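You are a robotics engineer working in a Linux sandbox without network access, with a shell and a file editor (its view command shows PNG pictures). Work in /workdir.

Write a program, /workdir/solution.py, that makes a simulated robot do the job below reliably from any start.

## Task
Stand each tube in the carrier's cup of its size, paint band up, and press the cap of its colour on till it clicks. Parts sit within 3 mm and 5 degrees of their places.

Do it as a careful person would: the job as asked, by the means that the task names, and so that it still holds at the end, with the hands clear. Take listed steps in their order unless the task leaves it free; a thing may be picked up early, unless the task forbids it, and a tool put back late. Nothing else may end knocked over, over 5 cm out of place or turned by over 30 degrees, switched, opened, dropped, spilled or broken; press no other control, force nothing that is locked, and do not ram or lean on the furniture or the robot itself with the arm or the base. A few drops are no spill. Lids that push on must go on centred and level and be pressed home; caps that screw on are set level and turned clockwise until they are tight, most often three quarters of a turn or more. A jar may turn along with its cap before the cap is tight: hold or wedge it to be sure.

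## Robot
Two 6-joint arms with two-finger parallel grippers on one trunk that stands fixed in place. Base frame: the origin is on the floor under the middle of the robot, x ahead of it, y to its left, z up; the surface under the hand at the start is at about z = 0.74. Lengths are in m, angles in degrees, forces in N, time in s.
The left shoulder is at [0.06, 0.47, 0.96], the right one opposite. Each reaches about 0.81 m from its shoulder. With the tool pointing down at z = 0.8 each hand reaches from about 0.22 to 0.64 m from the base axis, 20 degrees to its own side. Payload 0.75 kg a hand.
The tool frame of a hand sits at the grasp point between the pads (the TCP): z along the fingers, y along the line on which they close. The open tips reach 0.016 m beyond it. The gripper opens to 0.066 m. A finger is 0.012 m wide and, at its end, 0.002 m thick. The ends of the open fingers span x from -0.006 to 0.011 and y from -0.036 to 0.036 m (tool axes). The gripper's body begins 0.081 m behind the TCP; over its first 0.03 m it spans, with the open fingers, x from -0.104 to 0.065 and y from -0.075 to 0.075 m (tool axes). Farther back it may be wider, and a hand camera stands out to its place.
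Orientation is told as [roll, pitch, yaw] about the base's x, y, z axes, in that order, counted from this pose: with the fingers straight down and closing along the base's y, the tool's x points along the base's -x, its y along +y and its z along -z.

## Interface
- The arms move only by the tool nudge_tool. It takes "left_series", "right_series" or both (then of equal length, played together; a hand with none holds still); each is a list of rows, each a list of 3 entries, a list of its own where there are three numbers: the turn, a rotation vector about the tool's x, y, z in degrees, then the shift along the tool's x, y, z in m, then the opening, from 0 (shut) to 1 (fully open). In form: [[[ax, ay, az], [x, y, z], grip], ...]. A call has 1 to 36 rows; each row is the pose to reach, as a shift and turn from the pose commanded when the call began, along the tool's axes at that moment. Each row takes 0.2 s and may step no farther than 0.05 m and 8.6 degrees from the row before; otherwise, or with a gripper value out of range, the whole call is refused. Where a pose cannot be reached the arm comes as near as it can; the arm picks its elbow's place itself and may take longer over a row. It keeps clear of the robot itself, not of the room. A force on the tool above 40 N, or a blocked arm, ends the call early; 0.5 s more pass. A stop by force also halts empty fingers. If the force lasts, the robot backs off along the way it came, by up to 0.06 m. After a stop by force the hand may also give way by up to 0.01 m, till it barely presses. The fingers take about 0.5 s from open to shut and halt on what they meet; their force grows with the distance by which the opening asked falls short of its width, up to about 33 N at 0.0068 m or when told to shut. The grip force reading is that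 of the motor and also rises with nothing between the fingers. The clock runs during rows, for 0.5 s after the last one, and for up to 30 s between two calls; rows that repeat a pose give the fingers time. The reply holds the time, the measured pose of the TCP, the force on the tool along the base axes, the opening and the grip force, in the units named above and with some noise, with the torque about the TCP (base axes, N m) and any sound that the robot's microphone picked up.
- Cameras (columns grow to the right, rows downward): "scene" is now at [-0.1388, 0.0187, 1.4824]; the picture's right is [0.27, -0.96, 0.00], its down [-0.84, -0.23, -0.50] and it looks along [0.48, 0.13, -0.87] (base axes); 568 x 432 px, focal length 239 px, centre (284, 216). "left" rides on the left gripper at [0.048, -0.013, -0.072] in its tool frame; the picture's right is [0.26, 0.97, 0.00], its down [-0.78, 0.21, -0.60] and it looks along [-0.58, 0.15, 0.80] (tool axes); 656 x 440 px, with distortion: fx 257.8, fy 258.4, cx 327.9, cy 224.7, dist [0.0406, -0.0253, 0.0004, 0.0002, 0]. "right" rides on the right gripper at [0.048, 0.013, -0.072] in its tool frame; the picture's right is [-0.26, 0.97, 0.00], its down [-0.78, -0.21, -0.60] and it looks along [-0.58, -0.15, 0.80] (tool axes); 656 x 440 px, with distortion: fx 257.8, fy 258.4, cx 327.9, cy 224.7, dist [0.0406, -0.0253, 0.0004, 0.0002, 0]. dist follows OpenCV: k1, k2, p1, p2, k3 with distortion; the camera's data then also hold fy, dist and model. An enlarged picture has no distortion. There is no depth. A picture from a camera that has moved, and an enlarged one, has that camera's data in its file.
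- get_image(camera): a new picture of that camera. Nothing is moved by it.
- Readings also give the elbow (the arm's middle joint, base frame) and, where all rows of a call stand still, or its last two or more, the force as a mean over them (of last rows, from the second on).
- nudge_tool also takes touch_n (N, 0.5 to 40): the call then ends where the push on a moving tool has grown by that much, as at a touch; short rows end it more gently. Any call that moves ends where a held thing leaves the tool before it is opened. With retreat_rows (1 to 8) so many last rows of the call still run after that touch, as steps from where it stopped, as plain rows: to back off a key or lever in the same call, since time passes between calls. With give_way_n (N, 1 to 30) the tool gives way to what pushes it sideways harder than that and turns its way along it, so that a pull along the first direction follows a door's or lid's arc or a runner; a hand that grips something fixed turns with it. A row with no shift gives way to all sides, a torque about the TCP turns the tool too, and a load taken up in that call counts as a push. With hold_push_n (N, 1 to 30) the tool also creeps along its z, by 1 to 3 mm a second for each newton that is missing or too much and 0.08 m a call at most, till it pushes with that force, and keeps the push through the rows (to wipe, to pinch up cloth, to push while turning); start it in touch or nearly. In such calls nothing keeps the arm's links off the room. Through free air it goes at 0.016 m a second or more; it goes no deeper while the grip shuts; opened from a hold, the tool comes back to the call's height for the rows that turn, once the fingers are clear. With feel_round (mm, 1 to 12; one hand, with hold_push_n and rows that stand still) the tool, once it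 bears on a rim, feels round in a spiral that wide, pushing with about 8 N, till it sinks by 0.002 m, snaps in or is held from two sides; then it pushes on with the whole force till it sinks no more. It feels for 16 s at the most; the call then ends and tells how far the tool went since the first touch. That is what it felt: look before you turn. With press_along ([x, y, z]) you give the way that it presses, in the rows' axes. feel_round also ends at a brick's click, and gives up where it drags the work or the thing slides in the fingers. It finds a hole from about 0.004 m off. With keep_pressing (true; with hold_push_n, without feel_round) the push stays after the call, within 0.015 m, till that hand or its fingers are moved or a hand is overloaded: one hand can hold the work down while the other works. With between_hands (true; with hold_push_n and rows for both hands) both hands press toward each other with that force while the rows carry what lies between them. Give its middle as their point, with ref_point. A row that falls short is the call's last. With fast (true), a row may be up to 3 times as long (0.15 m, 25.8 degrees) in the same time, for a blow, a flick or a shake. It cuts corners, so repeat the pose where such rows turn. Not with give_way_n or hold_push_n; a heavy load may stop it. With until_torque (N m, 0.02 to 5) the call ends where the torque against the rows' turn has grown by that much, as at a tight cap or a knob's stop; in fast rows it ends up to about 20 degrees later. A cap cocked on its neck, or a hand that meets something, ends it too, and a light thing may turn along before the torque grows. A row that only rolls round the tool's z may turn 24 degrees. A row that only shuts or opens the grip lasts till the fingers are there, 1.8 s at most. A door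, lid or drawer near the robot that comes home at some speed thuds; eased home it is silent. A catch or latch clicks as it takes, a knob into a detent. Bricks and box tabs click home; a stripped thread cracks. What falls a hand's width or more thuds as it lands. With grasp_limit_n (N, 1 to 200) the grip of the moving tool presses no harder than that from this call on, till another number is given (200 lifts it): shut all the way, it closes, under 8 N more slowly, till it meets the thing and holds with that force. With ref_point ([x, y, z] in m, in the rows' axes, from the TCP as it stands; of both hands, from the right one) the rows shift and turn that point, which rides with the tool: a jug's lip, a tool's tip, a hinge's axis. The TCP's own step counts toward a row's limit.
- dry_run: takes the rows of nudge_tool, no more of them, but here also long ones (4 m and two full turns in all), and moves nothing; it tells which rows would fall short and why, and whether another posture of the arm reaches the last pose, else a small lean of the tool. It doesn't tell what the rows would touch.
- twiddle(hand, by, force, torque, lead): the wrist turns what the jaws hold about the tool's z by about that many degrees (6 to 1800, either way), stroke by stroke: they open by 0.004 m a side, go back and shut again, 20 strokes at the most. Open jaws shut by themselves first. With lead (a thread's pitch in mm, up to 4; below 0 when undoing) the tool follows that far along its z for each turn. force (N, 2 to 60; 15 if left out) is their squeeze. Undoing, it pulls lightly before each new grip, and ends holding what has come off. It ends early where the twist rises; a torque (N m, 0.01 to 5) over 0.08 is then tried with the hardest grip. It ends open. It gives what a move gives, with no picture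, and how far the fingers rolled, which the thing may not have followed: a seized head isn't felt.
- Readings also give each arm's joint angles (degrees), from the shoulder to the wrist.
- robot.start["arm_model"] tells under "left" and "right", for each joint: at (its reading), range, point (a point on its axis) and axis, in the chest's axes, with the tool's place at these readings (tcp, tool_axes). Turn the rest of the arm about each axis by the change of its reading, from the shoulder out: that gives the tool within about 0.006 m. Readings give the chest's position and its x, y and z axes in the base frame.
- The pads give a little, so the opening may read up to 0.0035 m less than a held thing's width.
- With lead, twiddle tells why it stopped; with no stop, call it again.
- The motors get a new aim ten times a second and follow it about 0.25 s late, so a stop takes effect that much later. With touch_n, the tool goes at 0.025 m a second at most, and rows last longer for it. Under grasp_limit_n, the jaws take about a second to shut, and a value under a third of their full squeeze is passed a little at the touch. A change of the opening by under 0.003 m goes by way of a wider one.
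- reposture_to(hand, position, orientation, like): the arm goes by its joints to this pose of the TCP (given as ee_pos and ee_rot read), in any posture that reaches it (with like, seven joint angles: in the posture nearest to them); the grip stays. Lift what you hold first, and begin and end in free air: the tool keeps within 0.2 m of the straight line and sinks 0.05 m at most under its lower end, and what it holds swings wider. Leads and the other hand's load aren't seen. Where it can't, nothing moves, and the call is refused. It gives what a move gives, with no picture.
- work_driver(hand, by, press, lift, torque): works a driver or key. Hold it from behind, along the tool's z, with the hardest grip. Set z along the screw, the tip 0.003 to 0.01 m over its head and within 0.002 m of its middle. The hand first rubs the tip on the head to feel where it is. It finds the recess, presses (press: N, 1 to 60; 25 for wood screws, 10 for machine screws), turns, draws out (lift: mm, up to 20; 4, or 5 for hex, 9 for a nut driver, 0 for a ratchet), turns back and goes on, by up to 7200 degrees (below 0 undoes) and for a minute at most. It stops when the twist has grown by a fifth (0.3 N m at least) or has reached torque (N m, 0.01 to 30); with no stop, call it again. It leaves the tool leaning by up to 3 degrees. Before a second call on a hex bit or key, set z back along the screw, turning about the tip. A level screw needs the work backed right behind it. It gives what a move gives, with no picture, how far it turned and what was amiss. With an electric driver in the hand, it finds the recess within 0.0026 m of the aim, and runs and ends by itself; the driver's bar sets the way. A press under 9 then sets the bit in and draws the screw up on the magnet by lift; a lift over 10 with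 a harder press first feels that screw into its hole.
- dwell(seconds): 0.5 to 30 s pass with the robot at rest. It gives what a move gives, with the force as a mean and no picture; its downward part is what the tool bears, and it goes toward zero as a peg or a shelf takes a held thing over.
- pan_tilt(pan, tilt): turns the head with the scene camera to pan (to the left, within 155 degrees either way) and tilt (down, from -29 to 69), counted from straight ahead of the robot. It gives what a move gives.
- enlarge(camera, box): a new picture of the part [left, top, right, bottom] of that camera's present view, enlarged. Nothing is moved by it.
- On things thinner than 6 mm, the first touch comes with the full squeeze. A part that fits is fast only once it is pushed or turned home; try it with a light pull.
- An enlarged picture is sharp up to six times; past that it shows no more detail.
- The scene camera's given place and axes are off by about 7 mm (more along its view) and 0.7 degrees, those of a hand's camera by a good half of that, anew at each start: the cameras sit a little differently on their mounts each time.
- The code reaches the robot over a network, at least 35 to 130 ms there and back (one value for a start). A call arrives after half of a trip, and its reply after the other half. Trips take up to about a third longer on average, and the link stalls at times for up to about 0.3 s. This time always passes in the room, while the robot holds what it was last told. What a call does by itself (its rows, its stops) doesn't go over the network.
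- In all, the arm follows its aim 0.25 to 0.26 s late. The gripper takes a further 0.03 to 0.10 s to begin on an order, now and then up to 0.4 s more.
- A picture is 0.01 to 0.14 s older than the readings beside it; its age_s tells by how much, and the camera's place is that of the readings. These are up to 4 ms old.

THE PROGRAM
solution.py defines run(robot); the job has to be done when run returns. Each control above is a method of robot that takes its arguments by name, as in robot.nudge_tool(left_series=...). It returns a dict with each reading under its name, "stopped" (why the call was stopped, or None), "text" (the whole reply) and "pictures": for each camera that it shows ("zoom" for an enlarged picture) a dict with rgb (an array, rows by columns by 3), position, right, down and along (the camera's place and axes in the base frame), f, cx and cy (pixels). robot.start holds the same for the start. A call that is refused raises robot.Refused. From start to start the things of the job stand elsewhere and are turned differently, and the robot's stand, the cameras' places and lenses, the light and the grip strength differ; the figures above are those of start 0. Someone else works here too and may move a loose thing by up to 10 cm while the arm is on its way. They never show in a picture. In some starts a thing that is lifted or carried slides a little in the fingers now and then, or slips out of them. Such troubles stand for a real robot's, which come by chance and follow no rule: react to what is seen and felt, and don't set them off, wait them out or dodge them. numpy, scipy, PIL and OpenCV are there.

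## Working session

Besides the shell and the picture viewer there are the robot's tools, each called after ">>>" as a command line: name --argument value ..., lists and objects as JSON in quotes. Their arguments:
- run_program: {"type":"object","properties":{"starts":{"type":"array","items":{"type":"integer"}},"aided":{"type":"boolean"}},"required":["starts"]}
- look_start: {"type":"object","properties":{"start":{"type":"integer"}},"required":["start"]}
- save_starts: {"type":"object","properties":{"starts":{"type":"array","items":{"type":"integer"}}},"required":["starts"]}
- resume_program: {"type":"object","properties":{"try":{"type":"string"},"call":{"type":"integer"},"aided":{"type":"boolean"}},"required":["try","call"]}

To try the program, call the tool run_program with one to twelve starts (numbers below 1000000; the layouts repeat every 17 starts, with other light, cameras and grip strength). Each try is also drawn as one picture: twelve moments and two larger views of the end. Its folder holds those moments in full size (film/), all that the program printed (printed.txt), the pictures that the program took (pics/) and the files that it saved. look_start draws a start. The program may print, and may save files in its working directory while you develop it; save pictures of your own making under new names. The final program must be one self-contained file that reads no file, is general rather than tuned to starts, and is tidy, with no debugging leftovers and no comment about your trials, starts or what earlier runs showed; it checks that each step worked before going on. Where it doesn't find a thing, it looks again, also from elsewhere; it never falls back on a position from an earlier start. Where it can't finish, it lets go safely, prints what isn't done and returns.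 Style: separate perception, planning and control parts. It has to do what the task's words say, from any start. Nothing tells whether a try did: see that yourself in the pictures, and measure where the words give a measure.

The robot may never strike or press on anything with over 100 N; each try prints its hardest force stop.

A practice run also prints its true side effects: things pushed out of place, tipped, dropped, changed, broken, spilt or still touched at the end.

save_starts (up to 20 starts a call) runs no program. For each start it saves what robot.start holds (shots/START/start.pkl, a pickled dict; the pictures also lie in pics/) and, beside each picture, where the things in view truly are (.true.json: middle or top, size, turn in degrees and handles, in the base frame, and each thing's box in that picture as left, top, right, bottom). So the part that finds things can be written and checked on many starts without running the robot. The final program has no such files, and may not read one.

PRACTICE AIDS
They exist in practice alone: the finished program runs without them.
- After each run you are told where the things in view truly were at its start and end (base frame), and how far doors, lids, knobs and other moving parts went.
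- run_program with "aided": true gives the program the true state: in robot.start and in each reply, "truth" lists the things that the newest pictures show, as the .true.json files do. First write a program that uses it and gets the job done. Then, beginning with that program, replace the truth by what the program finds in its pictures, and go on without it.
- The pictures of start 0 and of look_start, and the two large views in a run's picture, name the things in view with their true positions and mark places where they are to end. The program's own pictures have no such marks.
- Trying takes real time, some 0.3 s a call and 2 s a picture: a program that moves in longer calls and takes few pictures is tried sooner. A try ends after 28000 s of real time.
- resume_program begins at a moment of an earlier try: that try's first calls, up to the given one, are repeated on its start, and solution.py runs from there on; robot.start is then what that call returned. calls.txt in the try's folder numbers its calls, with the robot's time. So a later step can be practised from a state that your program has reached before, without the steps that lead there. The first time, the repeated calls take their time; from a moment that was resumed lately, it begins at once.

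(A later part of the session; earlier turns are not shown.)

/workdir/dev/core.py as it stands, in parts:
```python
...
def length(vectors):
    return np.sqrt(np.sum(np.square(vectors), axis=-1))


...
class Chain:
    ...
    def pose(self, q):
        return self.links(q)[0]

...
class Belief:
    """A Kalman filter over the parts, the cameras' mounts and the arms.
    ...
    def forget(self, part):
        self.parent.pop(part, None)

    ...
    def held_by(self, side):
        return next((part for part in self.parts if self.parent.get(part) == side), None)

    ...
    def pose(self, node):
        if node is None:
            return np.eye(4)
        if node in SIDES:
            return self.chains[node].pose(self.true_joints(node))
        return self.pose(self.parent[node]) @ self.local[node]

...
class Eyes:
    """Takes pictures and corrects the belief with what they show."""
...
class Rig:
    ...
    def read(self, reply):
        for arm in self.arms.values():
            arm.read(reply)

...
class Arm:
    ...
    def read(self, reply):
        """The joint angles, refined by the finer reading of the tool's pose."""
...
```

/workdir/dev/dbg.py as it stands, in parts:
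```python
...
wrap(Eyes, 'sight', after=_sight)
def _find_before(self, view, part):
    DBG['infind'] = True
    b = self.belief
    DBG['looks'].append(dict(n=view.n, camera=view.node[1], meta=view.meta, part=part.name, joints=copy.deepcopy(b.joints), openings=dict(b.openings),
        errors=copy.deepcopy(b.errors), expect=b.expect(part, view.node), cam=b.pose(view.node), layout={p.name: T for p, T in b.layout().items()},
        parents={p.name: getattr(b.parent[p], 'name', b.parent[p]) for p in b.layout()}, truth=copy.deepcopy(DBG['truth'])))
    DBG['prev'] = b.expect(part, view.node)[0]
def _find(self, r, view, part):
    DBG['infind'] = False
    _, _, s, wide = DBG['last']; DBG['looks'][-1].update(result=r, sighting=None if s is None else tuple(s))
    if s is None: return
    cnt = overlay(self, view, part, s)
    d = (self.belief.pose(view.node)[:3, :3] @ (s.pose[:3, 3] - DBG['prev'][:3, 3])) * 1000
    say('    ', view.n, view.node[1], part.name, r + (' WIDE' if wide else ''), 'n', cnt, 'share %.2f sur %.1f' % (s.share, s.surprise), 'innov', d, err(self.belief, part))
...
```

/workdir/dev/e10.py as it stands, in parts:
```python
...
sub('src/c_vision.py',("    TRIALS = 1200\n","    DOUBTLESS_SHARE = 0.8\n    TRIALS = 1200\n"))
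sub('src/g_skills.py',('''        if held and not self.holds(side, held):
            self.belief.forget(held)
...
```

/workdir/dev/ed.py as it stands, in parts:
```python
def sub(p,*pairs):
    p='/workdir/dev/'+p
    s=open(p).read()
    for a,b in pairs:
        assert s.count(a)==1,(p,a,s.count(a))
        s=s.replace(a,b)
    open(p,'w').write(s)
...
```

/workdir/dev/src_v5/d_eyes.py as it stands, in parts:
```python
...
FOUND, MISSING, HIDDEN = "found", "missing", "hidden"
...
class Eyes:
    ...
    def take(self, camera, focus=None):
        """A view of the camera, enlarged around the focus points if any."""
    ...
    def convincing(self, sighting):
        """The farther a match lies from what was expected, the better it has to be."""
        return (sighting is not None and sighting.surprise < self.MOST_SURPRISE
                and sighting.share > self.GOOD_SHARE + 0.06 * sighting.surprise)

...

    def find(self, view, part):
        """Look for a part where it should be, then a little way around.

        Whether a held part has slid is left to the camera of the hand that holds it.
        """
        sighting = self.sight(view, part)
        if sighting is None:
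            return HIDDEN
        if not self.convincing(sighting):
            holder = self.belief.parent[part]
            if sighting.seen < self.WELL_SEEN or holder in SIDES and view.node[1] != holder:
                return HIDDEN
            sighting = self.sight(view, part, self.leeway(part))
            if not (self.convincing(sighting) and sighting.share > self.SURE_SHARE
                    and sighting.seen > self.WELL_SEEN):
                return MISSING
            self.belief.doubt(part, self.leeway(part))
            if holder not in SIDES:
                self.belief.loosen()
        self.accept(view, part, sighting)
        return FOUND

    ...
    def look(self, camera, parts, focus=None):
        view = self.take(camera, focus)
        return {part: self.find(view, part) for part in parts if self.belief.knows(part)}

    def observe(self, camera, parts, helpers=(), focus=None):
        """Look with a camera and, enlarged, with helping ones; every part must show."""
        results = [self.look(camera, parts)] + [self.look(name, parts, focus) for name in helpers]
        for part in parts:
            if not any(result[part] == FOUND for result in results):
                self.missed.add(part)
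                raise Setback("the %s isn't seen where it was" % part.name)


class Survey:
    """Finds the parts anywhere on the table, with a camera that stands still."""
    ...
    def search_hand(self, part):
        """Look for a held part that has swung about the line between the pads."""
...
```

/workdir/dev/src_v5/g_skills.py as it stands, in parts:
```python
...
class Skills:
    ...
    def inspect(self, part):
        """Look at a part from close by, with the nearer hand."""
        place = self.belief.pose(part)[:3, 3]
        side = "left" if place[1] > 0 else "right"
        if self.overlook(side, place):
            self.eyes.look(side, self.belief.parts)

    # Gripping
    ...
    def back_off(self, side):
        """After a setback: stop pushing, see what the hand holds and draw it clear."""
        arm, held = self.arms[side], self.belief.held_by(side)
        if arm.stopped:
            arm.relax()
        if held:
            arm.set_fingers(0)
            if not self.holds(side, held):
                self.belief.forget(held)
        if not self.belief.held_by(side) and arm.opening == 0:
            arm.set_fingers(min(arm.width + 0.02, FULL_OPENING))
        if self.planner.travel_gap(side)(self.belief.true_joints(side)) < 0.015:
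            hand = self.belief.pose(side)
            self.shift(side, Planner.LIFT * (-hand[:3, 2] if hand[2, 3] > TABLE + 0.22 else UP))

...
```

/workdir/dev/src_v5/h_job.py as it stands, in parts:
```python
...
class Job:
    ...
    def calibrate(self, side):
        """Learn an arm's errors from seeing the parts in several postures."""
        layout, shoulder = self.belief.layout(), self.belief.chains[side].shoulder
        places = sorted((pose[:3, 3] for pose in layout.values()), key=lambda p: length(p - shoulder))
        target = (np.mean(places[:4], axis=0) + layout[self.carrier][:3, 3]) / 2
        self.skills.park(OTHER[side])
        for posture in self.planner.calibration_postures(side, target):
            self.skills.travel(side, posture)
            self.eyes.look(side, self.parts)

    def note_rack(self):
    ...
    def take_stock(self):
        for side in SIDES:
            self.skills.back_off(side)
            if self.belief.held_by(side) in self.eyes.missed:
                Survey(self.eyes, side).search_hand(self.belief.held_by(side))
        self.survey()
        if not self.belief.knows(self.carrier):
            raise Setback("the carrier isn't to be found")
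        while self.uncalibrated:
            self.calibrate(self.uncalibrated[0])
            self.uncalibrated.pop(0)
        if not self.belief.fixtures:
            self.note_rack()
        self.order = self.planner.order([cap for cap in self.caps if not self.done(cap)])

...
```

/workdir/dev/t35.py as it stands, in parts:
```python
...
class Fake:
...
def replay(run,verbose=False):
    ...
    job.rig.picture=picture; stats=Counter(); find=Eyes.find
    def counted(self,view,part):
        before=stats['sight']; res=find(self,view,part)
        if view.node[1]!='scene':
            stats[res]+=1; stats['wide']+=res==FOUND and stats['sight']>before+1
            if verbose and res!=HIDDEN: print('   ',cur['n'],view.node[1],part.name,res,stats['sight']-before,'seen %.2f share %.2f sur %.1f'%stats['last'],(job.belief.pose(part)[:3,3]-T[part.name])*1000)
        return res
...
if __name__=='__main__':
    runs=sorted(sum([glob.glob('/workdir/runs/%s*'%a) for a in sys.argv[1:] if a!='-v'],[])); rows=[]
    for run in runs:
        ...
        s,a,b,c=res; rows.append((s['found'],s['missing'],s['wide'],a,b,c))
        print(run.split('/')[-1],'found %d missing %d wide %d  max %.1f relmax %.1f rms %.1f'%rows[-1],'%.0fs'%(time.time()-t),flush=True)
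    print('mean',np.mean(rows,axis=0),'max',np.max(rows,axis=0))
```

```bash
cd /workdir/dev; export OMP_NUM_THREADS=1 OPENBLAS_NUM_THREADS=1; (python3 t35.py -v 029_start72 > /tmp/a1.txt &  python3 t35.py -v 028_start57 027_start45 > /tmp/b1.txt; wait); cat /tmp/a1.txt /tmp/b1.txt
```

```text
    30 left carrier found 1 seen 0.70 share 0.98 sur 3.8 [  9.9 -20.2   0. ]
    30 left yellow cap found 1 seen 1.00 share 0.97 sur 0.9 [  6.4 -22.3   0.3]
    30 left red cap missing 2 seen 1.00 share 0.03 sur 3.4 [  6.6 -14.2   0.3]
    30 left blue cap found 1 seen 1.00 share 1.00 sur 0.9 [  4.3 -19.3   0.2]
    30 left green cap missing 2 seen 0.44 share 0.00 sur 0.0 [  9.  -13.9   0.3]
    38 left carrier missing 2 seen 0.31 share 0.45 sur 1.8 [  9.6 -19.8   0.1]
    38 left yellow tube found 1 seen 0.20 share 0.89 sur 2.6 [ 19.7 -12.9  -3.6]
    38 left red tube found 2 seen 0.81 share 0.91 sur 3.6 [13.6 16.6  1.7]
    38 left green tube found 2 seen 0.64 share 0.89 sur 3.1 [13.4 12.4  0.3]
    47 left carrier found 1 seen 0.82 share 0.95 sur 3.1 [  8.7 -19.    0.2]
    47 left yellow cap found 1 seen 0.86 share 0.88 sur 0.6 [  6.1 -20.8   0.3]
    47 left blue cap missing 2 seen 0.84 share 0.49 sur 0.1 [  4.6 -18.2   0.2]
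    47 left green cap found 1 seen 0.72 share 1.00 sur 0.4 [  8.3 -14.2   0.3]
    55 left carrier found 2 seen 0.38 share 0.97 sur 3.9 [-3.1  0.5  0.2]
    55 left red tube found 2 seen 0.96 share 0.92 sur 2.2 [-1.4  3.9 -4.7]
    55 left green tube missing 2 seen 0.45 share 0.66 sur 1.5 [ 6.2 10.3 -0.7]
    63 right carrier found 1 seen 0.88 share 0.98 sur 3.5 [1.4 0.6 0.2]
    63 right yellow cap found 2 seen 1.00 share 0.86 sur 1.9 [ 3.4 -4.5 -1.1]
    67 right carrier found 1 seen 0.78 share 0.99 sur 1.5 [ 3.1 -0.5  0.2]
    67 right yellow cap found 1 seen 1.00 share 0.97 sur 0.4 [ 4.8 -1.1 -1.7]
    75 right carrier found 1 seen 0.68 share 0.93 sur 0.8 [ 3.4 -0.4  0.2]
    75 right yellow cap found 1 seen 1.00 share 0.91 sur 0.6 [ 4.3 -0.3 -1.1]
    75 right green cap found 1 seen 1.00 share 1.00 sur 3.5 [  6.1 -11.1   0.4]
    86 right carrier found 1 seen 0.48 share 0.90 sur 1.5 [ 5.3 -4.9  0.1]
    86 right yellow cap found 1 seen 1.00 share 1.00 sur 0.6 [ 6.4 -4.5  0.4]
    86 right blue cap found 1 seen 1.00 share 1.00 sur 3.4 [  6.1 -12.1   0.2]
    95 right carrier found 1 seen 0.71 share 0.97 sur 1.4 [ 6.1 -9.4  0.2]
    95 right yellow tube found 1 seen 0.10 share 0.89 sur 0.7 [ 17.5  -6.2 -11.1]
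    95 right red tube found 1 seen 1.00 share 0.83 sur 1.9 [ 6.7 -4.6 -1.6]
    95 right blue tube found 1 seen 0.10 share 0.86 sur 2.7 [ 7.9 -9.5  0.7]
    95 right green tube found 1 seen 0.76 share 0.77 sur 3.3 [ 7.1  2.8 -3.8]
029_start72 found 26 missing 5 wide 5  max 21.5 relmax 14.0 rms 6.7 13s
mean [26.   5.   5.  21.5 14.   6.7] max [26.   5.   5.  21.5 14.   6.7]
    38 left carrier found 1 seen 0.36 share 0.96 sur 1.5 [-12.3   5.3  -0. ]
    38 left red tube found 1 seen 0.12 share 0.92 sur 2.1 [-9.8  9.3 -2.5]
    38 left yellow cap found 1 seen 1.00 share 0.98 sur 4.4 [-10.9   4.2   0.4]
    43 left carrier found 1 seen 0.57 share 0.96 sur 1.9 [-11.3   2.2  -0.1]
    43 left yellow cap found 1 seen 1.00 share 0.98 sur 1.4 [-9.2  3.3  0.3]
    43 left red cap found 1 seen 1.00 share 1.00 sur 2.4 [-13.2   1.6   0.4]
    43 left green cap found 1 seen 0.59 share 1.00 sur 2.6 [-11.8   2.3   0.5]
    51 left carrier found 1 seen 0.64 share 0.94 sur 3.3 [-8.4 -1.9 -0.1]
    51 left yellow tube found 1 seen 0.12 share 0.91 sur 2.5 [ 5.6  8.3 -6.6]
    51 left red tube found 1 seen 0.73 share 0.89 sur 3.6 [-2.   2.5  0. ]
    51 left green tube found 1 seen 0.64 share 0.85 sur 1.9 [-2.1  2.6  1.4]
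    51 left yellow cap found 1 seen 0.90 share 0.85 sur 1.8 [-5.8 -1.   0.5]
    61 left carrier found 1 seen 0.82 share 0.95 sur 0.6 [-7.6 -3.1 -0.1]
    61 left yellow cap found 1 seen 0.65 share 0.81 sur 0.6 [-5.8 -1.2  0.5]
    61 left blue cap found 1 seen 1.00 share 1.00 sur 0.7 [-7.1  0.3  0.3]
    69 left carrier found 1 seen 0.48 share 0.93 sur 1.1 [-7.1 -3.7 -0.1]
    69 left red tube found 1 seen 0.68 share 0.84 sur 2.4 [-2.2 -0.1  1.1]
    69 left green tube found 1 seen 0.16 share 0.72 sur 0.6 [-1.5  0.3  1.8]
    76 right carrier found 1 seen 0.88 share 0.91 sur 1.9 [-5.4 -4.2 -0.1]
    76 right red cap found 1 seen 0.67 share 1.00 sur 1.2 [-7.9 -3.4  0. ]
    80 right carrier found 1 seen 0.45 share 0.90 sur 1.5 [-4.4 -3.3 -0.1]
    80 right green cap found 1 seen 0.30 share 1.00 sur 0.9 [-6.3 -1.5  0.4]
    88 right carrier found 1 seen 0.77 share 0.84 sur 2.1 [-3.1 -2.5 -0.1]
    88 right yellow cap found 1 seen 0.40 share 0.96 sur 0.8 [-2.1 -1.4  0.5]
    88 right blue cap found 1 seen 1.00 share 1.00 sur 0.5 [-3.2 -0.2  0.4]
    99 right carrier found 1 seen 0.63 share 0.88 sur 1.5 [-3.4 -2.8 -0.1]
    99 right yellow cap found 1 seen 1.00 share 0.93 sur 1.8 [-2.3 -1.6  0.4]
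    99 right red cap found 1 seen 1.00 share 1.00 sur 0.9 [-5.4 -2.5  0. ]
    108 right carrier found 1 seen 0.87 share 0.86 sur 1.9 [-2.7 -2.7  0. ]
    108 right red tube found 1 seen 1.00 share 0.91 sur 1.3 [-0.8  0.1  0.6]
    108 right blue tube found 1 seen 0.46 share 0.75 sur 1.0 [0.9 2.1 0.9]
    108 right green tube found 1 seen 0.88 share 0.87 sur 3.0 [-0.3  0.7  0.5]
    108 right yellow cap found 1 seen 1.00 share 0.97 sur 0.4 [-2.1 -2.4  0.3]
027_start45 found 33 missing 0 wide 0  max 14.9 relmax 15.5 rms 6.0 13s
    42 left carrier found 2 seen 0.60 share 1.00 sur 2.8 [-5.9 -9.4  0. ]
    42 left yellow tube found 1 seen 0.50 share 0.77 sur 2.8 [-14.3   4.5  -0.3]
    42 left red tube found 2 seen 1.00 share 0.88 sur 2.2 [ 6.9  2.8 -0.9]
    42 left blue tube found 2 seen 0.68 share 0.90 sur 2.0 [ 3.8  6.  -2.6]
    42 left green tube found 2 seen 0.88 share 0.93 sur 1.9 [ 2.5  3.  -1.4]
    46 left carrier found 1 seen 0.73 share 0.99 sur 2.0 [9.1 0.3 0. ]
    46 left red tube found 1 seen 1.00 share 0.88 sur 1.3 [ 9.   1.2 -0.5]
    46 left green tube found 1 seen 0.48 share 0.86 sur 1.5 [ 9.4  1.5 -1.5]
    46 left yellow cap found 2 seen 1.00 share 0.90 sur 2.2 [ 5.2 -1.  -0.4]
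    46 left red cap found 1 seen 1.00 share 1.00 sur 4.0 [-11.5  -0.1   0.2]
    46 left blue cap found 2 seen 1.00 share 1.00 sur 1.2 [-17.1  -4.2  -0.5]
    46 left green cap found 1 seen 1.00 share 1.00 sur 0.8 [-10.6  -1.1   0.3]
    55 left carrier found 1 seen 0.40 share 0.98 sur 1.8 [ 4.5 -1.6  0.1]
    55 left yellow tube missing 2 seen 0.88 share 0.53 sur 2.4 [-16.    2.1   1.9]
    55 left red tube found 1 seen 1.00 share 0.78 sur 1.4 [ 6.1 -0.2  0. ]
    55 left blue tube missing 2 seen 0.79 share 0.55 sur 0.7 [ 6.9  3.1 -1.8]
    55 left green tube found 1 seen 1.00 share 0.78 sur 1.4 [6.9 0.5 0. ]
    67 left carrier found 1 seen 0.75 share 0.91 sur 3.2 [ 2.8 -2.1  0.1]
    67 left yellow tube found 1 seen 0.36 share 0.74 sur 2.9 [-16.6   1.6   2.6]
    67 left red tube found 1 seen 1.00 share 0.76 sur 2.4 [ 4.4 -0.7  0. ]
    67 left blue tube found 1 seen 0.10 share 1.00 sur 1.1 [5.4 0.7 0.3]
    67 left green tube found 1 seen 1.00 share 0.88 sur 1.7 [ 4.5 -0.2  0.4]
    67 left blue cap found 2 seen 0.81 share 1.00 sur 1.3 [-3.8 -7.6 -1.5]
    76 left carrier found 1 seen 0.76 share 0.99 sur 1.1 [ 3.2 -2.9  0.1]
    76 left yellow tube found 2 seen 0.43 share 0.82 sur 2.3 [ 3.5 -0.5  1.5]
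    76 left red tube found 1 seen 1.00 share 0.80 sur 0.4 [ 4.4 -1.3  0. ]
    76 left blue tube found 1 seen 0.22 share 1.00 sur 0.6 [5.3 0.4 1.2]
    76 left green tube found 1 seen 1.00 share 0.86 sur 0.7 [ 4.8 -0.8  0.3]
    83 right carrier found 1 seen 0.50 share 0.92 sur 1.6 [ 2.8 -2.8  0.1]
    83 right red cap found 2 seen 1.00 share 0.94 sur 1.3 [ 0.1 -2.4 -1.2]
    87 right carrier found 1 seen 0.35 share 0.87 sur 1.1 [ 2.8 -2.5  0.1]
    87 right red tube found 1 seen 0.17 share 0.88 sur 1.4 [ 4.  -0.8 -0. ]
    87 right yellow cap found 2 seen 1.00 share 0.91 sur 1.4 [-0.6 -2.2 -2.3]
    87 right red cap found 1 seen 1.00 share 0.85 sur 0.5 [ 1.4 -1.6 -1.3]
    87 right green cap found 1 seen 0.36 share 0.90 sur 2.7 [-7.8 -2.9  0.2]
    96 right carrier found 1 seen 0.89 share 0.80 sur 2.3 [ 1.3 -2.2  0.2]
    96 right red tube found 1 seen 0.84 share 0.87 sur 0.4 [ 3.3 -0.9 -0.1]
    96 right blue tube found 1 seen 0.51 share 0.96 sur 1.0 [5.1 0.9 1.1]
    96 right green tube found 1 seen 0.57 share 0.94 sur 0.3 [ 3.9 -0.4  0.3]
    96 right yellow cap found 1 seen 0.33 share 0.84 sur 1.2 [-4.  -0.9 -0.4]
    96 right red cap found 1 seen 1.00 share 0.97 sur 1.9 [-1.6 -1.9 -0.1]
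    108 right carrier found 1 seen 0.67 share 0.77 sur 1.1 [ 1.6 -2.5  0.2]
    108 right red tube missing 2 seen 0.38 share 0.70 sur 0.9 [ 3.5 -1.3 -0.2]
    108 right green tube found 1 seen 0.22 share 0.75 sur 1.1 [ 4.3 -0.7  0.1]
    108 right yellow cap found 1 seen 1.00 share 0.93 sur 1.1 [-1.4 -1.9  0.7]
    108 right red cap found 1 seen 1.00 share 0.94 sur 0.3 [ 0.1 -2.2  0.2]
    108 right blue cap found 1 seen 1.00 share 1.00 sur 0.6 [-1.3 -4.9 -0.8]
    108 right green cap found 1 seen 1.00 share 1.00 sur 3.0 [-0.6 -2.6  0.3]
    117 right carrier found 1 seen 0.85 share 0.84 sur 1.2 [ 3.3 -1.4  0.1]
    117 right yellow tube found 1 seen 0.50 share 0.71 sur 1.9 [ 5.6  1.5 -0.8]
    117 right red tube found 1 seen 1.00 share 0.82 sur 1.5 [ 4.6 -0.1 -0.3]
    117 right blue tube found 1 seen 1.00 share 0.88 sur 2.0 [6.3 2.  0.3]
    117 right green tube found 1 seen 1.00 share 0.79 sur 1.4 [ 5.1  0.6 -0.1]
    117 right yellow cap found 1 seen 1.00 share 0.84 sur 2.3 [ 0.1 -1.2  0. ]
    117 right red cap found 1 seen 1.00 share 0.97 sur 0.8 [ 1.2 -1.3 -0.1]
028_start57 found 52 missing 3 wide 10  max 6.7 relmax 5.0 rms 3.3 16s
mean [42.5  1.5  5.  10.8 10.2  4.6] max [52.   3.  10.  14.9 15.5  6. ]
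```

```bash
cd /workdir/runs; for r in 029_start72 028_start57 027_start45 029_start65 028_start52; do echo $r; tail -4 $r/out.txt; grep -m9 "search" $r/out.txt | cut -c1-120; done; ls 029_start72/ov | head -20
```

```text
029_start72
   left off [-0.76  0.19 -0.47  1.65  1.46 -0.07] sd [0.07 0.27 0.3  0.21 0.2  0.36] flex [ 0.    0.01 -0.05 -0.28 -0.37  0.  ]
      mount [-1.11 -5.32 -1.97  0.06  0.24 -0.26] sd [0.42 0.65 0.59 0.1  0.18 0.23]
   right off [ 1.62 -0.34  0.6  -4.65 -1.6  -2.65] sd [0.07 0.16 0.19 0.14 0.17 0.29] flex [ 0.    0.03 -0.11 -0.04  0.13  0.  ]
      mount [ 0.44 -3.53  3.84  0.17  0.24 -0.17] sd [0.3  0.48 0.56 0.11 0.16 0.18]
   search carrier True [ 639.67 -187.43  740.01] err [  8.67 -20.63   0.01] tilt 0/0.0
   search yellow tube True [457.38 278.08 763.9 ] err [ 17.38 -13.92  -2.1 ] tilt 90/90.2
   search red tube True [456.38 149.13 767.87] err [ 16.38 -14.87  -2.13] tilt 90/90.3
   search blue tube True [462.07 342.93 770.19] err [ 22.07 -13.07  -2.81] tilt 90/89.9
   search green tube True [459.67 213.13 775.31] err [ 19.67 -14.87  -1.69] tilt 90/90.3
   search yellow cap True [ 693.37 -412.37  750.3 ] err [  7.37 -25.37   0.3 ] tilt 0/0.0
   search red cap True [ 313.4  -222.48  750.3 ] err [  8.4  -15.48   0.3 ] tilt 0/0.0
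   search blue cap True [ 508.21 -467.45  750.3 ] err [  5.21 -21.45   0.3 ] tilt 0/0.0
   search green cap True [377.74 -76.5  750.31] err [ 11.74 -15.5    0.31] tilt 0/0.0
028_start57
   left off [-0.4  -0.08  0.04  2.53 -2.81  3.42] sd [0.06 0.18 0.17 0.09 0.09 0.29] flex [ 0.    0.01 -0.    0.06 -0.15  0.  ]
      mount [ 3.16  3.42 -8.26 -0.46  0.18 -0.14] sd [0.3  0.32 0.31 0.1  0.19 0.22]
   right off [-1.72 -0.68  0.32  2.97  0.91 -0.72] sd [0.06 0.19 0.18 0.1  0.11 0.42] flex [ 0.    0.06 -0.15  0.16 -0.27  0.  ]
      mount [ 2.09 -0.14  1.85  0.1   0.17  0.28] sd [0.39 0.4  0.38 0.09 0.25 0.32]
   search carrier True [399.6   76.51 740.01] err [-17.84   4.59   0.01] tilt 0/0.1
   search yellow tube True [372.99 348.38 764.36] err [-17.01   6.38  -1.64] tilt 90/90.1
   search red tube True [375.12 219.31 768.35] err [-14.88   5.31  -1.65] tilt 90/90.3
   search blue tube True [375.76 413.85 770.48] err [-14.24   7.85  -2.52] tilt 90/89.4
   search green tube True [376.18 283.48 776.06] err [-13.82   5.48  -0.94] tilt 90/89.6
   search yellow cap True [ 258.46 -177.66  750.3 ] err [-12.54   1.34   0.3 ] tilt 0/0.0
   search red cap True [ 333.99 -144.67  750.3 ] err [-12.01   2.33   0.3 ] tilt 0/0.0
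   search blue cap True [ 417.29 -379.98  750.29] err [-10.71   2.02   0.29] tilt 0/0.0
   search green cap True [ 318.37 -304.61  750.3 ] err [-10.63   1.39   0.3 ] tilt 0/0.0
027_start45
   left off [-0.03 -0.34  0.91  1.51 -1.71  0.54] sd [0.51 0.47 0.48 1.46 1.02 1.68] flex [ 0.    0.01 -0.15 -0.18  0.01  0.  ]
      mount [ 1.18 -5.26  4.86 -0.09 -0.08 -0.12] sd [2.25 2.27 5.09 0.27 0.31 0.35]
   right off [-0.16 -0.18  0.02 -0.38  0.83 -2.45] sd [0.51 0.42 0.42 1.46 1.02 1.67] flex [ 0.   -0.    0.02  0.43 -0.01  0.  ]
      mount [ 4.28 -3.66  0.04  0.18 -0.42 -0.15] sd [2.23 2.25 5.08 0.27 0.3  0.32]
   search carrier True [ 628.76 -158.8   740.  ] err [-14.35   7.2    0.  ] tilt 0/0.0
   search yellow tube True [423.9  403.14 763.57] err [-16.1   11.14  -2.43] tilt 90/89.8
   search red tube True [425.32 273.23 768.75] err [-14.68   9.23  -1.25] tilt 90/90.5
   search blue tube True [426.31 467.64 771.28] err [-13.69  11.64  -1.72] tilt 90/89.9
   search green tube True [427.85 337.92 775.76] err [-12.15   9.92  -1.24] tilt 90/89.9
   search yellow cap True [470.43 -26.19 750.31] err [-13.57   5.81   0.31] tilt 0/0.0
   search red cap True [ 465.38 -317.05  750.3 ] err [-13.62   2.95   0.3 ] tilt 0/0.0
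   search blue cap True [306.88 -70.38 750.31] err [-14.12   5.62   0.31] tilt 0/0.0
   search green cap True [ 287.25 -251.11  750.31] err [-13.75   2.89   0.31] tilt 0/0.0
029_start65
   left off [-0.59 -0.19  0.61  0.   -0.43  0.53] sd [0.06 0.2  0.23 0.11 0.13 0.32] flex [ 0.    0.01  0.07 -0.61 -0.07  0.  ]
      mount [-1.63  8.13  1.8  -0.02 -0.04  0.25] sd [0.33 0.41 0.45 0.09 0.19 0.24]
   right off [-0.27  0.03 -0.46  1.37  0.07  0.34] sd [0.06 0.22 0.23 0.11 0.13 0.35] flex [ 0.    0.04 -0.15  0.1  -0.2   0.  ]
      mount [-2.02  0.35  2.08  0.07 -0.19  0.45] sd [0.34 0.43 0.42 0.09 0.21 0.25]
   search carrier True [513.6  -74.96 740.  ] err [25.77 -3.64  0.  ] tilt 0/0.0
   search yellow tube True [422.59 241.56 763.92] err [32.59 -0.44 -2.08] tilt 90/90.4
   search red tube True [421.24 112.91 767.39] err [31.24 -1.09 -2.61] tilt 90/89.9
   search blue tube True [425.86 306.4  770.93] err [35.86  0.4  -2.07] tilt 90/89.1
   search green tube True [424.08 177.06 775.06] err [34.08 -0.94 -1.94] tilt 90/89.5
   search yellow cap True [ 333.44 -192.03  750.3 ] err [24.44 -1.03  0.3 ] tilt 0/0.0
   search red cap True [ 330.71 -100.87  750.3 ] err [25.71 -0.87  0.3 ] tilt 0/0.0
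   search blue cap True [ 438.91 -300.68  750.3 ] err [22.91 -3.68  0.3 ] tilt 0/0.0
   search green cap True [ 519.06 -260.8   750.3 ] err [25.06 -5.8   0.3 ] tilt 0/0.0
028_start52
   left off [ 1.3  -0.02  0.2  -4.54  2.23 -0.01] sd [0.06 0.18 0.19 0.08 0.1  0.27] flex [ 0.    0.03 -0.12 -0.03  0.22  0.  ]
      mount [-1.01 -3.14 14.08 -0.25 -0.   -0.11] sd [0.23 0.29 0.33 0.08 0.17 0.2 ]
   right off [ 0.01 -0.1  -0.12  0.37  1.83  1.12] sd [0.05 0.21 0.21 0.09 0.09 0.4 ] flex [ 0.    0.03 -0.05 -0.13 -0.46  0.  ]
      mount [ 1.44 -3.93 -1.46  0.51 -0.26  0.02] sd [0.4  0.33 0.4  0.07 0.24 0.31]
   search carrier True [529.23  44.18 740.01] err [ 6.17 -6.75  0.01] tilt 0/0.0
   search yellow tube True [503.85 387.43 764.27] err [13.85 -4.57 -1.73] tilt 90/90.1
   search red tube True [503.34 258.45 767.35] err [13.34 -5.55 -2.65] tilt 90/90.2
   search blue tube True [508.54 452.25 770.7 ] err [18.54 -3.75 -2.3 ] tilt 90/89.6
   search green tube True [507.22 322.78 774.33] err [17.22 -5.22 -2.67] tilt 90/89.5
   search yellow cap True [ 516.2  -104.69  750.31] err [ 3.2  -8.69  0.31] tilt 0/0.0
   search red cap True [433.97 -75.71 750.32] err [ 0.97 -6.71  0.32] tilt 0/0.0
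   search blue cap True [ 420.53 -220.75  750.29] err [-2.47 -6.75  0.29] tilt 0/0.0
   search green cap True [ 388.79 -154.6   750.3 ] err [-1.21 -5.6   0.3 ] tilt 0/0.0
012_scene.jpg
014_scene.jpg
016_scene.jpg
017_scene.jpg
019_scene.jpg
021_scene.jpg
023_scene.jpg
030_left.jpg
038_left.jpg
047_left.jpg
055_left.jpg
063_right.jpg
067_right.jpg
075_right.jpg
086_right.jpg
095_right.jpg
104_left.jpg
107_left.jpg
110_left.jpg
116_left.jpg
```

```bash
cd /workdir/runs/029_start72; sed -n 24,62p out.txt | cut -c1-170
```

```text
25 [44s cpu 14] calibrate left
     30 left carrier found n 304 share 0.98 sur 3.8 innov [-10.68   8.31   5.47] err [  9.62 -20.45   0.06] tilt 0/0.0
     30 left yellow cap found n 58 share 0.98 sur 0.8 innov [0.11 0.11 1.23] err [  5.98 -22.48   0.32] tilt 0/0.0
      poor 30 left red cap seen 1.00 share 0.00 surprise 0.0
      poor 30 left red cap seen 1.00 share 0.03 surprise 3.4
     30 left red cap missing WIDE n 66 share 0.03 sur 3.4 innov [ 31.48 -14.96  -0.52] err [  6.32 -14.44   0.3 ] tilt 0/0.0
     30 left blue cap found n 73 share 1.00 sur 0.9 innov [ 0.49 -0.48 -0.84] err [  3.92 -19.43   0.21] tilt 0/0.0
      poor 30 left green cap seen 0.44 share 0.00 surprise 0.0
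      poor 30 left green cap seen 0.44 share 0.00 surprise 0.0
     30 left green cap missing WIDE n 36 share 0.00 sur 0.0 innov [0. 0. 0.] err [  8.62 -14.25   0.31] tilt 0/0.0
      poor 38 left carrier seen 0.30 share 0.44 surprise 2.4
     38 left carrier hidden n 153 share 0.44 sur 2.4 innov [15.01 14.98  2.4 ] err [  9.29 -20.12   0.05] tilt 0/0.0
     38 left yellow tube found n 74 share 0.89 sur 2.5 innov [11.49 -9.56 -2.43] err [ 19.81 -13.1   -4.25] tilt 90/90.4
      poor 38 left red tube seen 0.69 share 0.44 surprise 3.6
     38 left red tube found WIDE n 164 share 0.91 sur 3.6 innov [-0.98 34.78  4.96] err [13.36 16.25  1.53] tilt 90/90.7
      poor 38 left blue tube seen 0.19 share 0.49 surprise 6.0
     38 left blue tube hidden n 41 share 0.49 sur 6.0 innov [  9.69  -9.4  -17.56] err [ 21.28 -11.77  -4.72] tilt 90/89.6
      poor 38 left green tube seen 0.38 share 0.34 surprise 3.7
     38 left green tube found WIDE n 150 share 0.90 sur 3.1 innov [-2.77 31.34  4.24] err [13.38 12.26 -0.11] tilt 90/90.5
     47 left carrier found n 422 share 0.96 sur 3.2 innov [19.84 10.09 11.65] err [  8.57 -19.35   0.18] tilt 0/0.0
     47 left yellow cap found n 50 share 0.88 sur 0.7 innov [-0.3  -0.47 -0.97] err [  5.97 -21.24   0.29] tilt 0/0.0
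      poor 47 left blue cap seen 0.84 share 0.49 surprise 0.1
      poor 47 left blue cap seen 0.84 share 0.49 surprise 0.1
     47 left blue cap missing WIDE n 61 share 0.49 sur 0.1 innov [ 0.05 -1.16 -0.29] err [  4.39 -18.71   0.21] tilt 0/0.0
     47 left green cap found n 57 share 1.00 sur 0.4 innov [ 0.15 -0.03 -0.42] err [  7.98 -14.51   0.27] tilt 0/0.1
      poor 55 left carrier seen 0.37 share 0.97 surprise 8.2
     55 left carrier found WIDE n 211 share 0.98 sur 3.9 innov [-14.85  24.19 -12.29] err [-3.31  0.3   0.21] tilt 0/0.0
      poor 55 left red tube seen 0.95 share 0.91 surprise 4.6
     55 left red tube found WIDE n 190 share 0.93 sur 2.2 innov [-8.   -8.82 -7.93] err [-1.31  3.93 -4.92] tilt 90/89.5
     55 left green tube found n 72 share 0.87 sur 2.3 innov [-7.51 -6.1  -4.39] err [ 2.27  6.69 -1.8 ] tilt 90/90.4
   left off [-0.24  0.15 -0.41  1.54  1.41 -0.14] sd [0.38 0.55 0.54 0.54 0.43 0.81] flex [ 0.   -0.03 -0.16  0.38 -0.14  0.  ]
      mount [7.69 1.6  4.07 0.17 0.31 0.16] sd [1.87 2.18 3.1  0.25 0.32 0.37]
   right off [0. 0. 0. 0. 0. 0.] sd [0.88 0.66 0.66 2.52 1.75 2.85] flex [0. 0. 0. 0. 0. 0.]
      mount [0. 0. 0. 0. 0. 0.] sd [3.83 3.83 8.76 0.44 0.44 0.44]
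55 [77s cpu 17] calibrate right
     63 right carrier found n 445 share 0.98 sur 3.4 innov [-2.2  -2.76  4.34] err [1.85 0.54 0.2 ] tilt 0/0.0
      poor 63 right yellow cap seen 1.00 share 0.86 surprise 5.9
     63 right yellow cap found WIDE n 58 share 0.88 sur 1.9 innov [-3.76 18.33 -2.78] err [ 3.26 -4.51 -1.08] tilt 0/0.1
     67 right carrier found n 405 share 0.99 sur 1.5 innov [ 1.07 -4.27 -0.38] err [ 3.32 -0.55  0.2 ] tilt 0/0.0
```

View /workdir/runs/029_start72/ov/030_left.jpg

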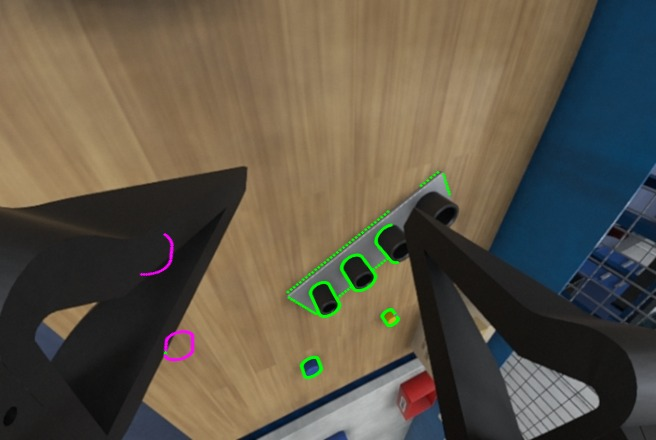

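```bash
cd /workdir/dev; cat > t36.py <<'E'
import sys,os
import core,t35
from core import *
K=float(os.environ.get('K',0)); SEEN=float(os.environ.get('SEEN',0)); ROT=float(os.environ.get('ROT',0.04))
accept=Eyes.accept; base=Belief.FIT_ERROR.copy()
def acc(self,view,part,s):
    g=K*length(s.pose[:3,3])/view.focal[0]
    self.belief.FIT_ERROR=base+np.diag(np.r_[[g]*3,[g/ROT]*3]**2)
    accept(self,view,part,s)
Eyes.accept=acc
conv=Eyes.convincing
Eyes.convincing=lambda self,s: conv(self,s) and s.seen>SEEN
import glob,time
rows=[]
for run in sorted(sum([glob.glob('/workdir/runs/%s*'%a) for a in sys.argv[1:]],[])):
    s,a,b,c=t35.replay(run); rows.append((s['found'],s['missing'],s['wide'],a,b,c))
    print(run.split('/')[-1],'found %d missing %d wide %d  max %.1f relmax %.1f rms %.1f'%rows[-1],flush=True)
print('K',K,'SEEN',SEEN,'mean',np.mean(rows,axis=0),'max',np.max(rows,axis=0))
E
export OMP_NUM_THREADS=1 OPENBLAS_NUM_THREADS=1; R="029_start72 028_start57 027_start45 028_start45 029_start65 028_start52 029_start63 029_start69 029_start62 023_start30 023_start34 025_start38"
(K=0.3 python3 t36.py $R > /tmp/a.txt; K=0.3 SEEN=0.25 python3 t36.py $R > /tmp/c.txt) & (SEEN=0.25 python3 t36.py $R > /tmp/b.txt;  K=0.6 SEEN=0.25 python3 t36.py $R > /tmp/d.txt); wait; cat /tmp/a.txt /tmp/b.txt /tmp/c.txt /tmp/d.txt
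```

```text
023_start30 found 55 missing 0 wide 0  max 11.5 relmax 5.5 rms 4.0
023_start34 found 50 missing 3 wide 1  max 8.8 relmax 2.3 rms 1.7
025_start38 found 25 missing 3 wide 3  max 16.7 relmax 11.9 rms 5.0
027_start45 found 32 missing 0 wide 1  max 11.1 relmax 10.5 rms 4.4
028_start45 found 32 missing 0 wide 1  max 10.9 relmax 9.7 rms 4.3
028_start52 found 51 missing 1 wide 0  max 5.9 relmax 3.3 rms 2.4
028_start57 found 52 missing 3 wide 7  max 6.3 relmax 4.9 rms 3.4
029_start62 found 31 missing 0 wide 0  max 11.1 relmax 6.5 rms 4.4
029_start63 found 42 missing 2 wide 2  max 6.6 relmax 3.1 rms 2.1
029_start65 found 48 missing 0 wide 3  max 11.1 relmax 2.6 rms 2.0
029_start69 found 51 missing 0 wide 0  max 17.6 relmax 4.2 rms 2.8
029_start72 found 27 missing 4 wide 4  max 19.5 relmax 10.8 rms 5.3
K 0.3 SEEN 0.0 mean [41.3  1.3  1.8 11.4  6.3  3.5] max [55.   4.   7.  19.5 11.9  5.3]
023_start30 found 52 missing 2 wide 0  max 9.6 relmax 4.9 rms 3.6
023_start34 found 50 missing 1 wide 2  max 5.4 relmax 2.5 rms 1.7
025_start38 found 25 missing 4 wide 0  max 6.3 relmax 4.5 rms 3.1
027_start45 found 31 missing 0 wide 1  max 6.5 relmax 3.9 rms 2.6
028_start45 found 30 missing 0 wide 1  max 6.0 relmax 5.0 rms 3.0
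028_start52 found 51 missing 1 wide 4  max 5.6 relmax 2.9 rms 2.0
028_start57 found 49 missing 3 wide 10  max 6.8 relmax 5.3 rms 3.5
029_start62 found 29 missing 0 wide 0  max 10.0 relmax 6.1 rms 4.1
029_start63 found 40 missing 1 wide 2  max 8.8 relmax 3.5 rms 2.4
029_start65 found 45 missing 4 wide 3  max 7.9 relmax 2.3 rms 1.6
029_start69 found 50 missing 0 wide 0  max 15.7 relmax 4.2 rms 2.9
029_start72 found 24 missing 4 wide 2  max 9.9 relmax 5.6 rms 3.0
K 0.0 SEEN 0.25 mean [39.7  1.7  2.1  8.2  4.2  2.8] max [52.   4.  10.  15.7  6.1  4.1]
023_start30 found 53 missing 1 wide 0  max 11.6 relmax 6.1 rms 4.2
023_start34 found 49 missing 2 wide 1  max 10.6 relmax 5.0 rms 2.4
025_start38 found 25 missing 2 wide 0  max 8.9 relmax 4.5 rms 2.8
027_start45 found 31 missing 0 wide 0  max 7.0 relmax 4.5 rms 2.8
028_start45 found 30 missing 0 wide 0  max 6.2 relmax 5.4 rms 3.2
028_start52 found 51 missing 1 wide 0  max 5.9 relmax 3.3 rms 2.4
028_start57 found 49 missing 2 wide 8  max 6.2 relmax 5.9 rms 4.0
029_start62 found 29 missing 0 wide 0  max 11.2 relmax 6.5 rms 4.3
029_start63 found 38 missing 3 wide 1  max 6.1 relmax 4.9 rms 2.6
029_start65 found 46 missing 0 wide 3  max 11.2 relmax 2.7 rms 1.9
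029_start69 found 50 missing 0 wide 0  max 17.7 relmax 4.2 rms 2.8
029_start72 found 24 missing 4 wide 4  max 17.3 relmax 6.9 rms 4.9
K 0.3 SEEN 0.25 mean [39.6  1.2  1.4 10.   5.   3.2] max [53.   4.   8.  17.7  6.9  4.9]
023_start30 found 54 missing 0 wide 0  max 13.1 relmax 6.4 rms 4.7
023_start34 found 50 missing 1 wide 1  max 13.6 relmax 5.6 rms 2.9
025_start38 found 25 missing 2 wide 0  max 10.0 relmax 4.6 rms 2.6
027_start45 found 30 missing 0 wide 0  max 8.6 relmax 5.5 rms 3.4
028_start45 found 30 missing 0 wide 0  max 8.6 relmax 5.9 rms 3.6
028_start52 found 53 missing 0 wide 1  max 6.2 relmax 4.2 rms 2.8
028_start57 found 50 missing 3 wide 5  max 8.3 relmax 5.3 rms 3.3
029_start62 found 29 missing 0 wide 0  max 12.2 relmax 7.5 rms 5.0
029_start63 found 41 missing 1 wide 1  max 7.7 relmax 4.0 rms 2.5
029_start65 found 45 missing 0 wide 2  max 15.8 relmax 3.6 rms 2.5
029_start69 found 46 missing 3 wide 0  max 19.6 relmax 4.4 rms 2.9
029_start72 found 25 missing 2 wide 2  max 16.6 relmax 7.2 rms 4.3
K 0.6 SEEN 0.25 mean [39.8  1.   1.  11.7  5.3  3.4] max [54.   3.   5.  19.6  7.5  5. ]
```

```bash
cd /workdir/dev; python3 - <<'E'
from ed import *
sub('src/d_eyes.py',
('''    def find(self, view, part):
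''','''    def find(self, view, part, least_seen=0):
'''),
('''        if sighting is None:
            return HIDDEN
        if not self.convincing(sighting):
''','''        if sighting is None or sighting.seen < least_seen:
            return HIDDEN
        if not self.convincing(sighting):
'''),
('''    def observe(self, camera''','''    def study(self, camera):
        """Look at all the parts of which a good deal is in view."""
        view = self.take(camera)
        for part in filter(self.belief.knows, self.belief.parts):
            self.find(view, part, self.WELL_SEEN)

    def observe(self, camera'''))
sub('src/g_skills.py',
('''            self.eyes.look(side, self.belief.parts)
''','''            self.eyes.study(side)
'''),
('''                self.belief.forget(held)
''','''                self.belief.forget(held)
            elif held in self.eyes.missed:
                Survey(self.eyes, side).search_hand(held)
'''))
sub('src/h_job.py',
('''            self.eyes.look(side, self.parts)
''','''            self.eyes.study(side)
'''),
('''            if self.belief.held_by(side) in self.eyes.missed:
                Survey(self.eyes, side).search_hand(self.belief.held_by(side))
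''',''))
sub('dbg.py',('def _find_before(self, view, part):','def _find_before(self, view, part, *a):'),('def _find(self, r, view, part):','def _find(self, r, view, part, *a):'))
sub('t35.py',('def counted(self,view,part):','def counted(self,view,part,*a):'),('res=find(self,view,part)','res=find(self,view,part,*a)'))
E
python3 build.py; export OMP_NUM_THREADS=1 OPENBLAS_NUM_THREADS=1; (python3 t35.py 029 023 > /tmp/a0.txt &  python3 t35.py 028 025 027 > /tmp/b0.txt; wait); cat /tmp/a0.txt /tmp/b0.txt; awk 'length>100{print FILENAME": "FNR": "length}' src/*.py
```

```text
023_start30 found 51 missing 1 wide 1  max 9.6 relmax 7.3 rms 3.8 14s
023_start31 found 45 missing 0 wide 0  max 5.6 relmax 2.6 rms 1.9 12s
023_start32 found 39 missing 0 wide 0  max 9.4 relmax 3.2 rms 2.3 16s
023_start33 found 40 missing 0 wide 0  max 6.2 relmax 2.3 rms 1.6 15s
023_start34 found 49 missing 0 wide 3  max 5.5 relmax 3.8 rms 1.9 14s
023_start35 found 52 missing 0 wide 0  max 7.6 relmax 3.0 rms 2.3 14s
029_start61 found 40 missing 0 wide 0  max 4.5 relmax 2.6 rms 1.8 12s
029_start62 found 29 missing 0 wide 0  max 10.0 relmax 6.1 rms 4.1 12s
029_start63 found 40 missing 1 wide 2  max 8.8 relmax 3.5 rms 2.4 13s
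029_start64 found 55 missing 0 wide 0  max 7.6 relmax 3.6 rms 2.7 14s
029_start65 found 43 missing 4 wide 3  max 8.2 relmax 2.3 rms 1.6 13s
029_start66 found 43 missing 0 wide 1  max 5.4 relmax 3.0 rms 2.3 12s
029_start67 found 39 missing 0 wide 0  max 6.1 relmax 1.7 rms 1.3 12s
029_start68 found 49 missing 1 wide 0  max 8.6 relmax 4.7 rms 2.7 12s
029_start69 found 48 missing 1 wide 0  max 15.7 relmax 4.2 rms 2.8 13s
029_start70 found 35 missing 0 wide 0  max 8.1 relmax 3.5 rms 2.2 14s
029_start71 found 38 missing 1 wide 0  max 6.2 relmax 3.9 rms 2.8 12s
029_start72 found 24 missing 4 wide 2  max 9.9 relmax 5.6 rms 3.0 11s
mean [42.2  0.7  0.7  7.9  3.7  2.4] max [55.   4.   3.  15.7  7.3  4.1]
025_start35 found 52 missing 0 wide 0  max 8.5 relmax 3.1 rms 2.3 16s
025_start37 found 40 missing 0 wide 0  max 8.4 relmax 4.2 rms 3.1 13s
025_start38 found 25 missing 4 wide 0  max 6.3 relmax 4.5 rms 3.1 12s
025_start40 found 48 missing 0 wide 1  max 9.5 relmax 4.0 rms 2.7 13s
027_start42 found 45 missing 0 wide 0  max 7.1 relmax 2.3 rms 1.7 17s
027_start43 found 46 missing 0 wide 0  max 8.7 relmax 3.7 rms 2.7 15s
027_start44 found 40 missing 0 wide 0  max 5.6 relmax 2.2 rms 1.5 14s
027_start45 found 29 missing 0 wide 1  max 6.4 relmax 4.7 rms 2.8 13s
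027_start46 found 43 missing 1 wide 1  max 6.2 relmax 2.9 rms 2.0 16s
027_start47 found 57 missing 0 wide 0  max 3.8 relmax 2.6 rms 1.8 13s
027_start48 found 48 missing 0 wide 0  max 4.2 relmax 2.8 rms 2.0 12s
027_start49 found 40 missing 1 wide 0  max 9.4 relmax 3.4 rms 2.3 14s
027_start53 found 39 missing 1 wide 0  max 5.9 relmax 2.6 rms 1.6 13s
027_start54 found 40 missing 0 wide 0  max 6.2 relmax 3.7 rms 2.7 13s
028_start45 found 29 missing 0 wide 1  max 5.9 relmax 4.9 rms 3.0 13s
028_start50 found 40 missing 0 wide 0  max 3.7 relmax 2.5 rms 1.7 14s
028_start51 found 51 missing 1 wide 0  max 4.6 relmax 3.1 rms 1.9 12s
028_start52 found 51 missing 1 wide 4  max 5.6 relmax 2.9 rms 2.0 13s
028_start55 found 28 missing 0 wide 0  max 5.4 relmax 4.7 rms 3.2 10s
028_start56 found 45 missing 0 wide 0  max 3.1 relmax 2.9 rms 2.0 12s
028_start57 found 47 missing 4 wide 10  max 6.8 relmax 5.3 rms 3.4 14s
028_start58 found 51 missing 0 wide 0  max 7.2 relmax 3.1 rms 2.1 11s
028_start59 found 43 missing 0 wide 0  max 5.3 relmax 2.7 rms 1.9 11s
028_start60 found 42 missing 0 wide 0  max 7.4 relmax 3.3 rms 2.3 12s
mean [42.5  0.5  0.8  6.3  3.4  2.3] max [57.   4.  10.   9.5  5.3  3.4]
src/a_base.py: 289: 101
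src/c_vision.py: 115: 101
src/c_vision.py: 152: 102
src/d_eyes.py: 123: 103
src/d_eyes.py: 128: 105
src/d_eyes.py: 269: 113
src/d_eyes.py: 270: 102
src/e_plan.py: 99: 102
src/e_plan.py: 139: 102
src/e_plan.py: 145: 101
src/e_plan.py: 179: 106
src/e_plan.py: 205: 102
src/e_plan.py: 229: 104
src/e_plan.py: 298: 102
src/e_plan.py: 319: 103
src/e_plan.py: 341: 103
src/e_plan.py: 344: 101
src/f_control.py: 91: 101
src/h_job.py: 58: 102
src/h_job.py: 121: 103
src/h_job.py: 186: 102
```

```bash
cd /workdir/dev; grep -n "def study" -A5 src/d_eyes.py; grep -n "search_hand" src/*.py; for f in src/*.py; do awk -v f=$f 'length>100{print f":"FNR": "$0}' $f; done
python3 - <<'E'
import ast,re,glob
src=''.join(open(f).read() for f in sorted(glob.glob('/workdir/dev/src/*.py')))
tree=ast.parse(src)
names=set()
for n in ast.walk(tree):
    if isinstance(n,(ast.FunctionDef,ast.ClassDef)): names.add(n.name)
    elif isinstance(n,ast.Name) and isinstance(n.ctx,ast.Store): names.add(n.id)
    elif isinstance(n,ast.Attribute) and isinstance(n.ctx,ast.Store): names.add(n.attr)
    elif isinstance(n,ast.arg): names.add(n.arg)
print('once:',[k for k in sorted(names) if len(re.findall(r'\b'+k+r'\b',src))<2])
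for f in ast.walk(tree):
    if isinstance(f,ast.FunctionDef):
        st={n.id for n in ast.walk(f) if isinstance(n,ast.Name) and isinstance(n.ctx,ast.Store)}|{a.arg for a in f.args.args}
        ld={n.id for n in ast.walk(f) if isinstance(n,ast.Name) and isinstance(n.ctx,ast.Load)}
        u=st-ld-{'_','self'}
        if u: print(f.name,u)
E
```

```text
140:    def study(self, camera):
141-        """Look at all the parts of which a good deal is in view."""
142-        view = self.take(camera)
143-        for part in filter(self.belief.knows, self.belief.parts):
144-            self.find(view, part, self.WELL_SEEN)
145-
src/d_eyes.py:322:    def search_hand(self, part):
src/g_skills.py:171:                Survey(self.eyes, side).search_hand(held)
src/a_base.py:289:                 edges.append(round_edge(way * self.half, self.radius - self.wall, 0, np.pi, "black"))
src/c_vision.py:115:         return Sighting(fitted, weights, basis.T @ offsets, trace.seen, np.mean(near), length(steps))
src/c_vision.py:152:         places = places[5:-5] + 0.25 * (before - after) / np.minimum(before - 2 * here + after, -1e-6)
src/d_eyes.py:123:             ring = round_edge(np.copysign(cap.half, facing_top), cap.radius - inset, 0, np.pi, "black")
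src/d_eyes.py:128:             shades.append(np.median(log_colour(view.sample(view.project(points[clear])[None])).mean(-1)))
src/d_eyes.py:269:         yield [Guess(None, shifted(seat.pose, 0.013 * UP) @ pose_of(axes=tool_axes(heading, 0.3) @ FINGERS_DOWN),
src/d_eyes.py:270:                      spreads(4, 4, 4, 10, 10, 0)) for seat in seats for heading in self.HEADINGS[::2]]
src/e_plan.py:99:             back = self.follow(side, q, shifted(tool, self.LIFT * way_out)) if cost < np.inf else None
src/e_plan.py:139:         return [(50 * abs(height) + abs(slant - 90) / 30, grip_pose(way * slant * DEG, height, depth))
src/e_plan.py:145:         return self.best_stance(side, part, grip, part.home(layout), self.obstacles(layout, without))
src/e_plan.py:179:             best = self.picking(part, layout, self.odd_grips(part, layout[part]), onward, 2 * self.DETOUR)
src/e_plan.py:205:             stances = [self.best_stance(side, part, grip, rest, obstacles) for rest in rests(upright)]
src/e_plan.py:229:             dearer(self.best_stance(side, part, grip, shifted(rest, rise * UP), obstacles), 1000 * rise)
src/e_plan.py:298:         for rise, distance, turn in itertools.product((70, 55, 42), (0.32, 0.38, 0.45), (0, 30, -30)):
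src/e_plan.py:319:                     raise Setback("the %s arm can't wait above the %s" % (stance.side, part.mate.name))
src/e_plan.py:341:                 options += [Stance(cost + 0.5 * self.strain(side, q), side, None, q) for q in postures]
src/e_plan.py:344:             if min(self.gap(side, option.q, FULL_OPENING, obstacles), ball_gap(balls, swept)) > 0.04:
src/f_control.py:91:         series = [[(twist[3:] / DEG).tolist(), twist[:3].tolist(), self.opening] for twist in twists]
src/h_job.py:58:         places = sorted((pose[:3, 3] for pose in layout.values()), key=lambda p: length(p - shoulder))
src/h_job.py:121:         detour = planner.passing_on(part, layout)(side, grip) if direct.cost > planner.EASY else direct
src/h_job.py:186:         print("Not done: " + ", ".join(undone) if undone else "All tubes stand and all caps clicked.")
once: []
```

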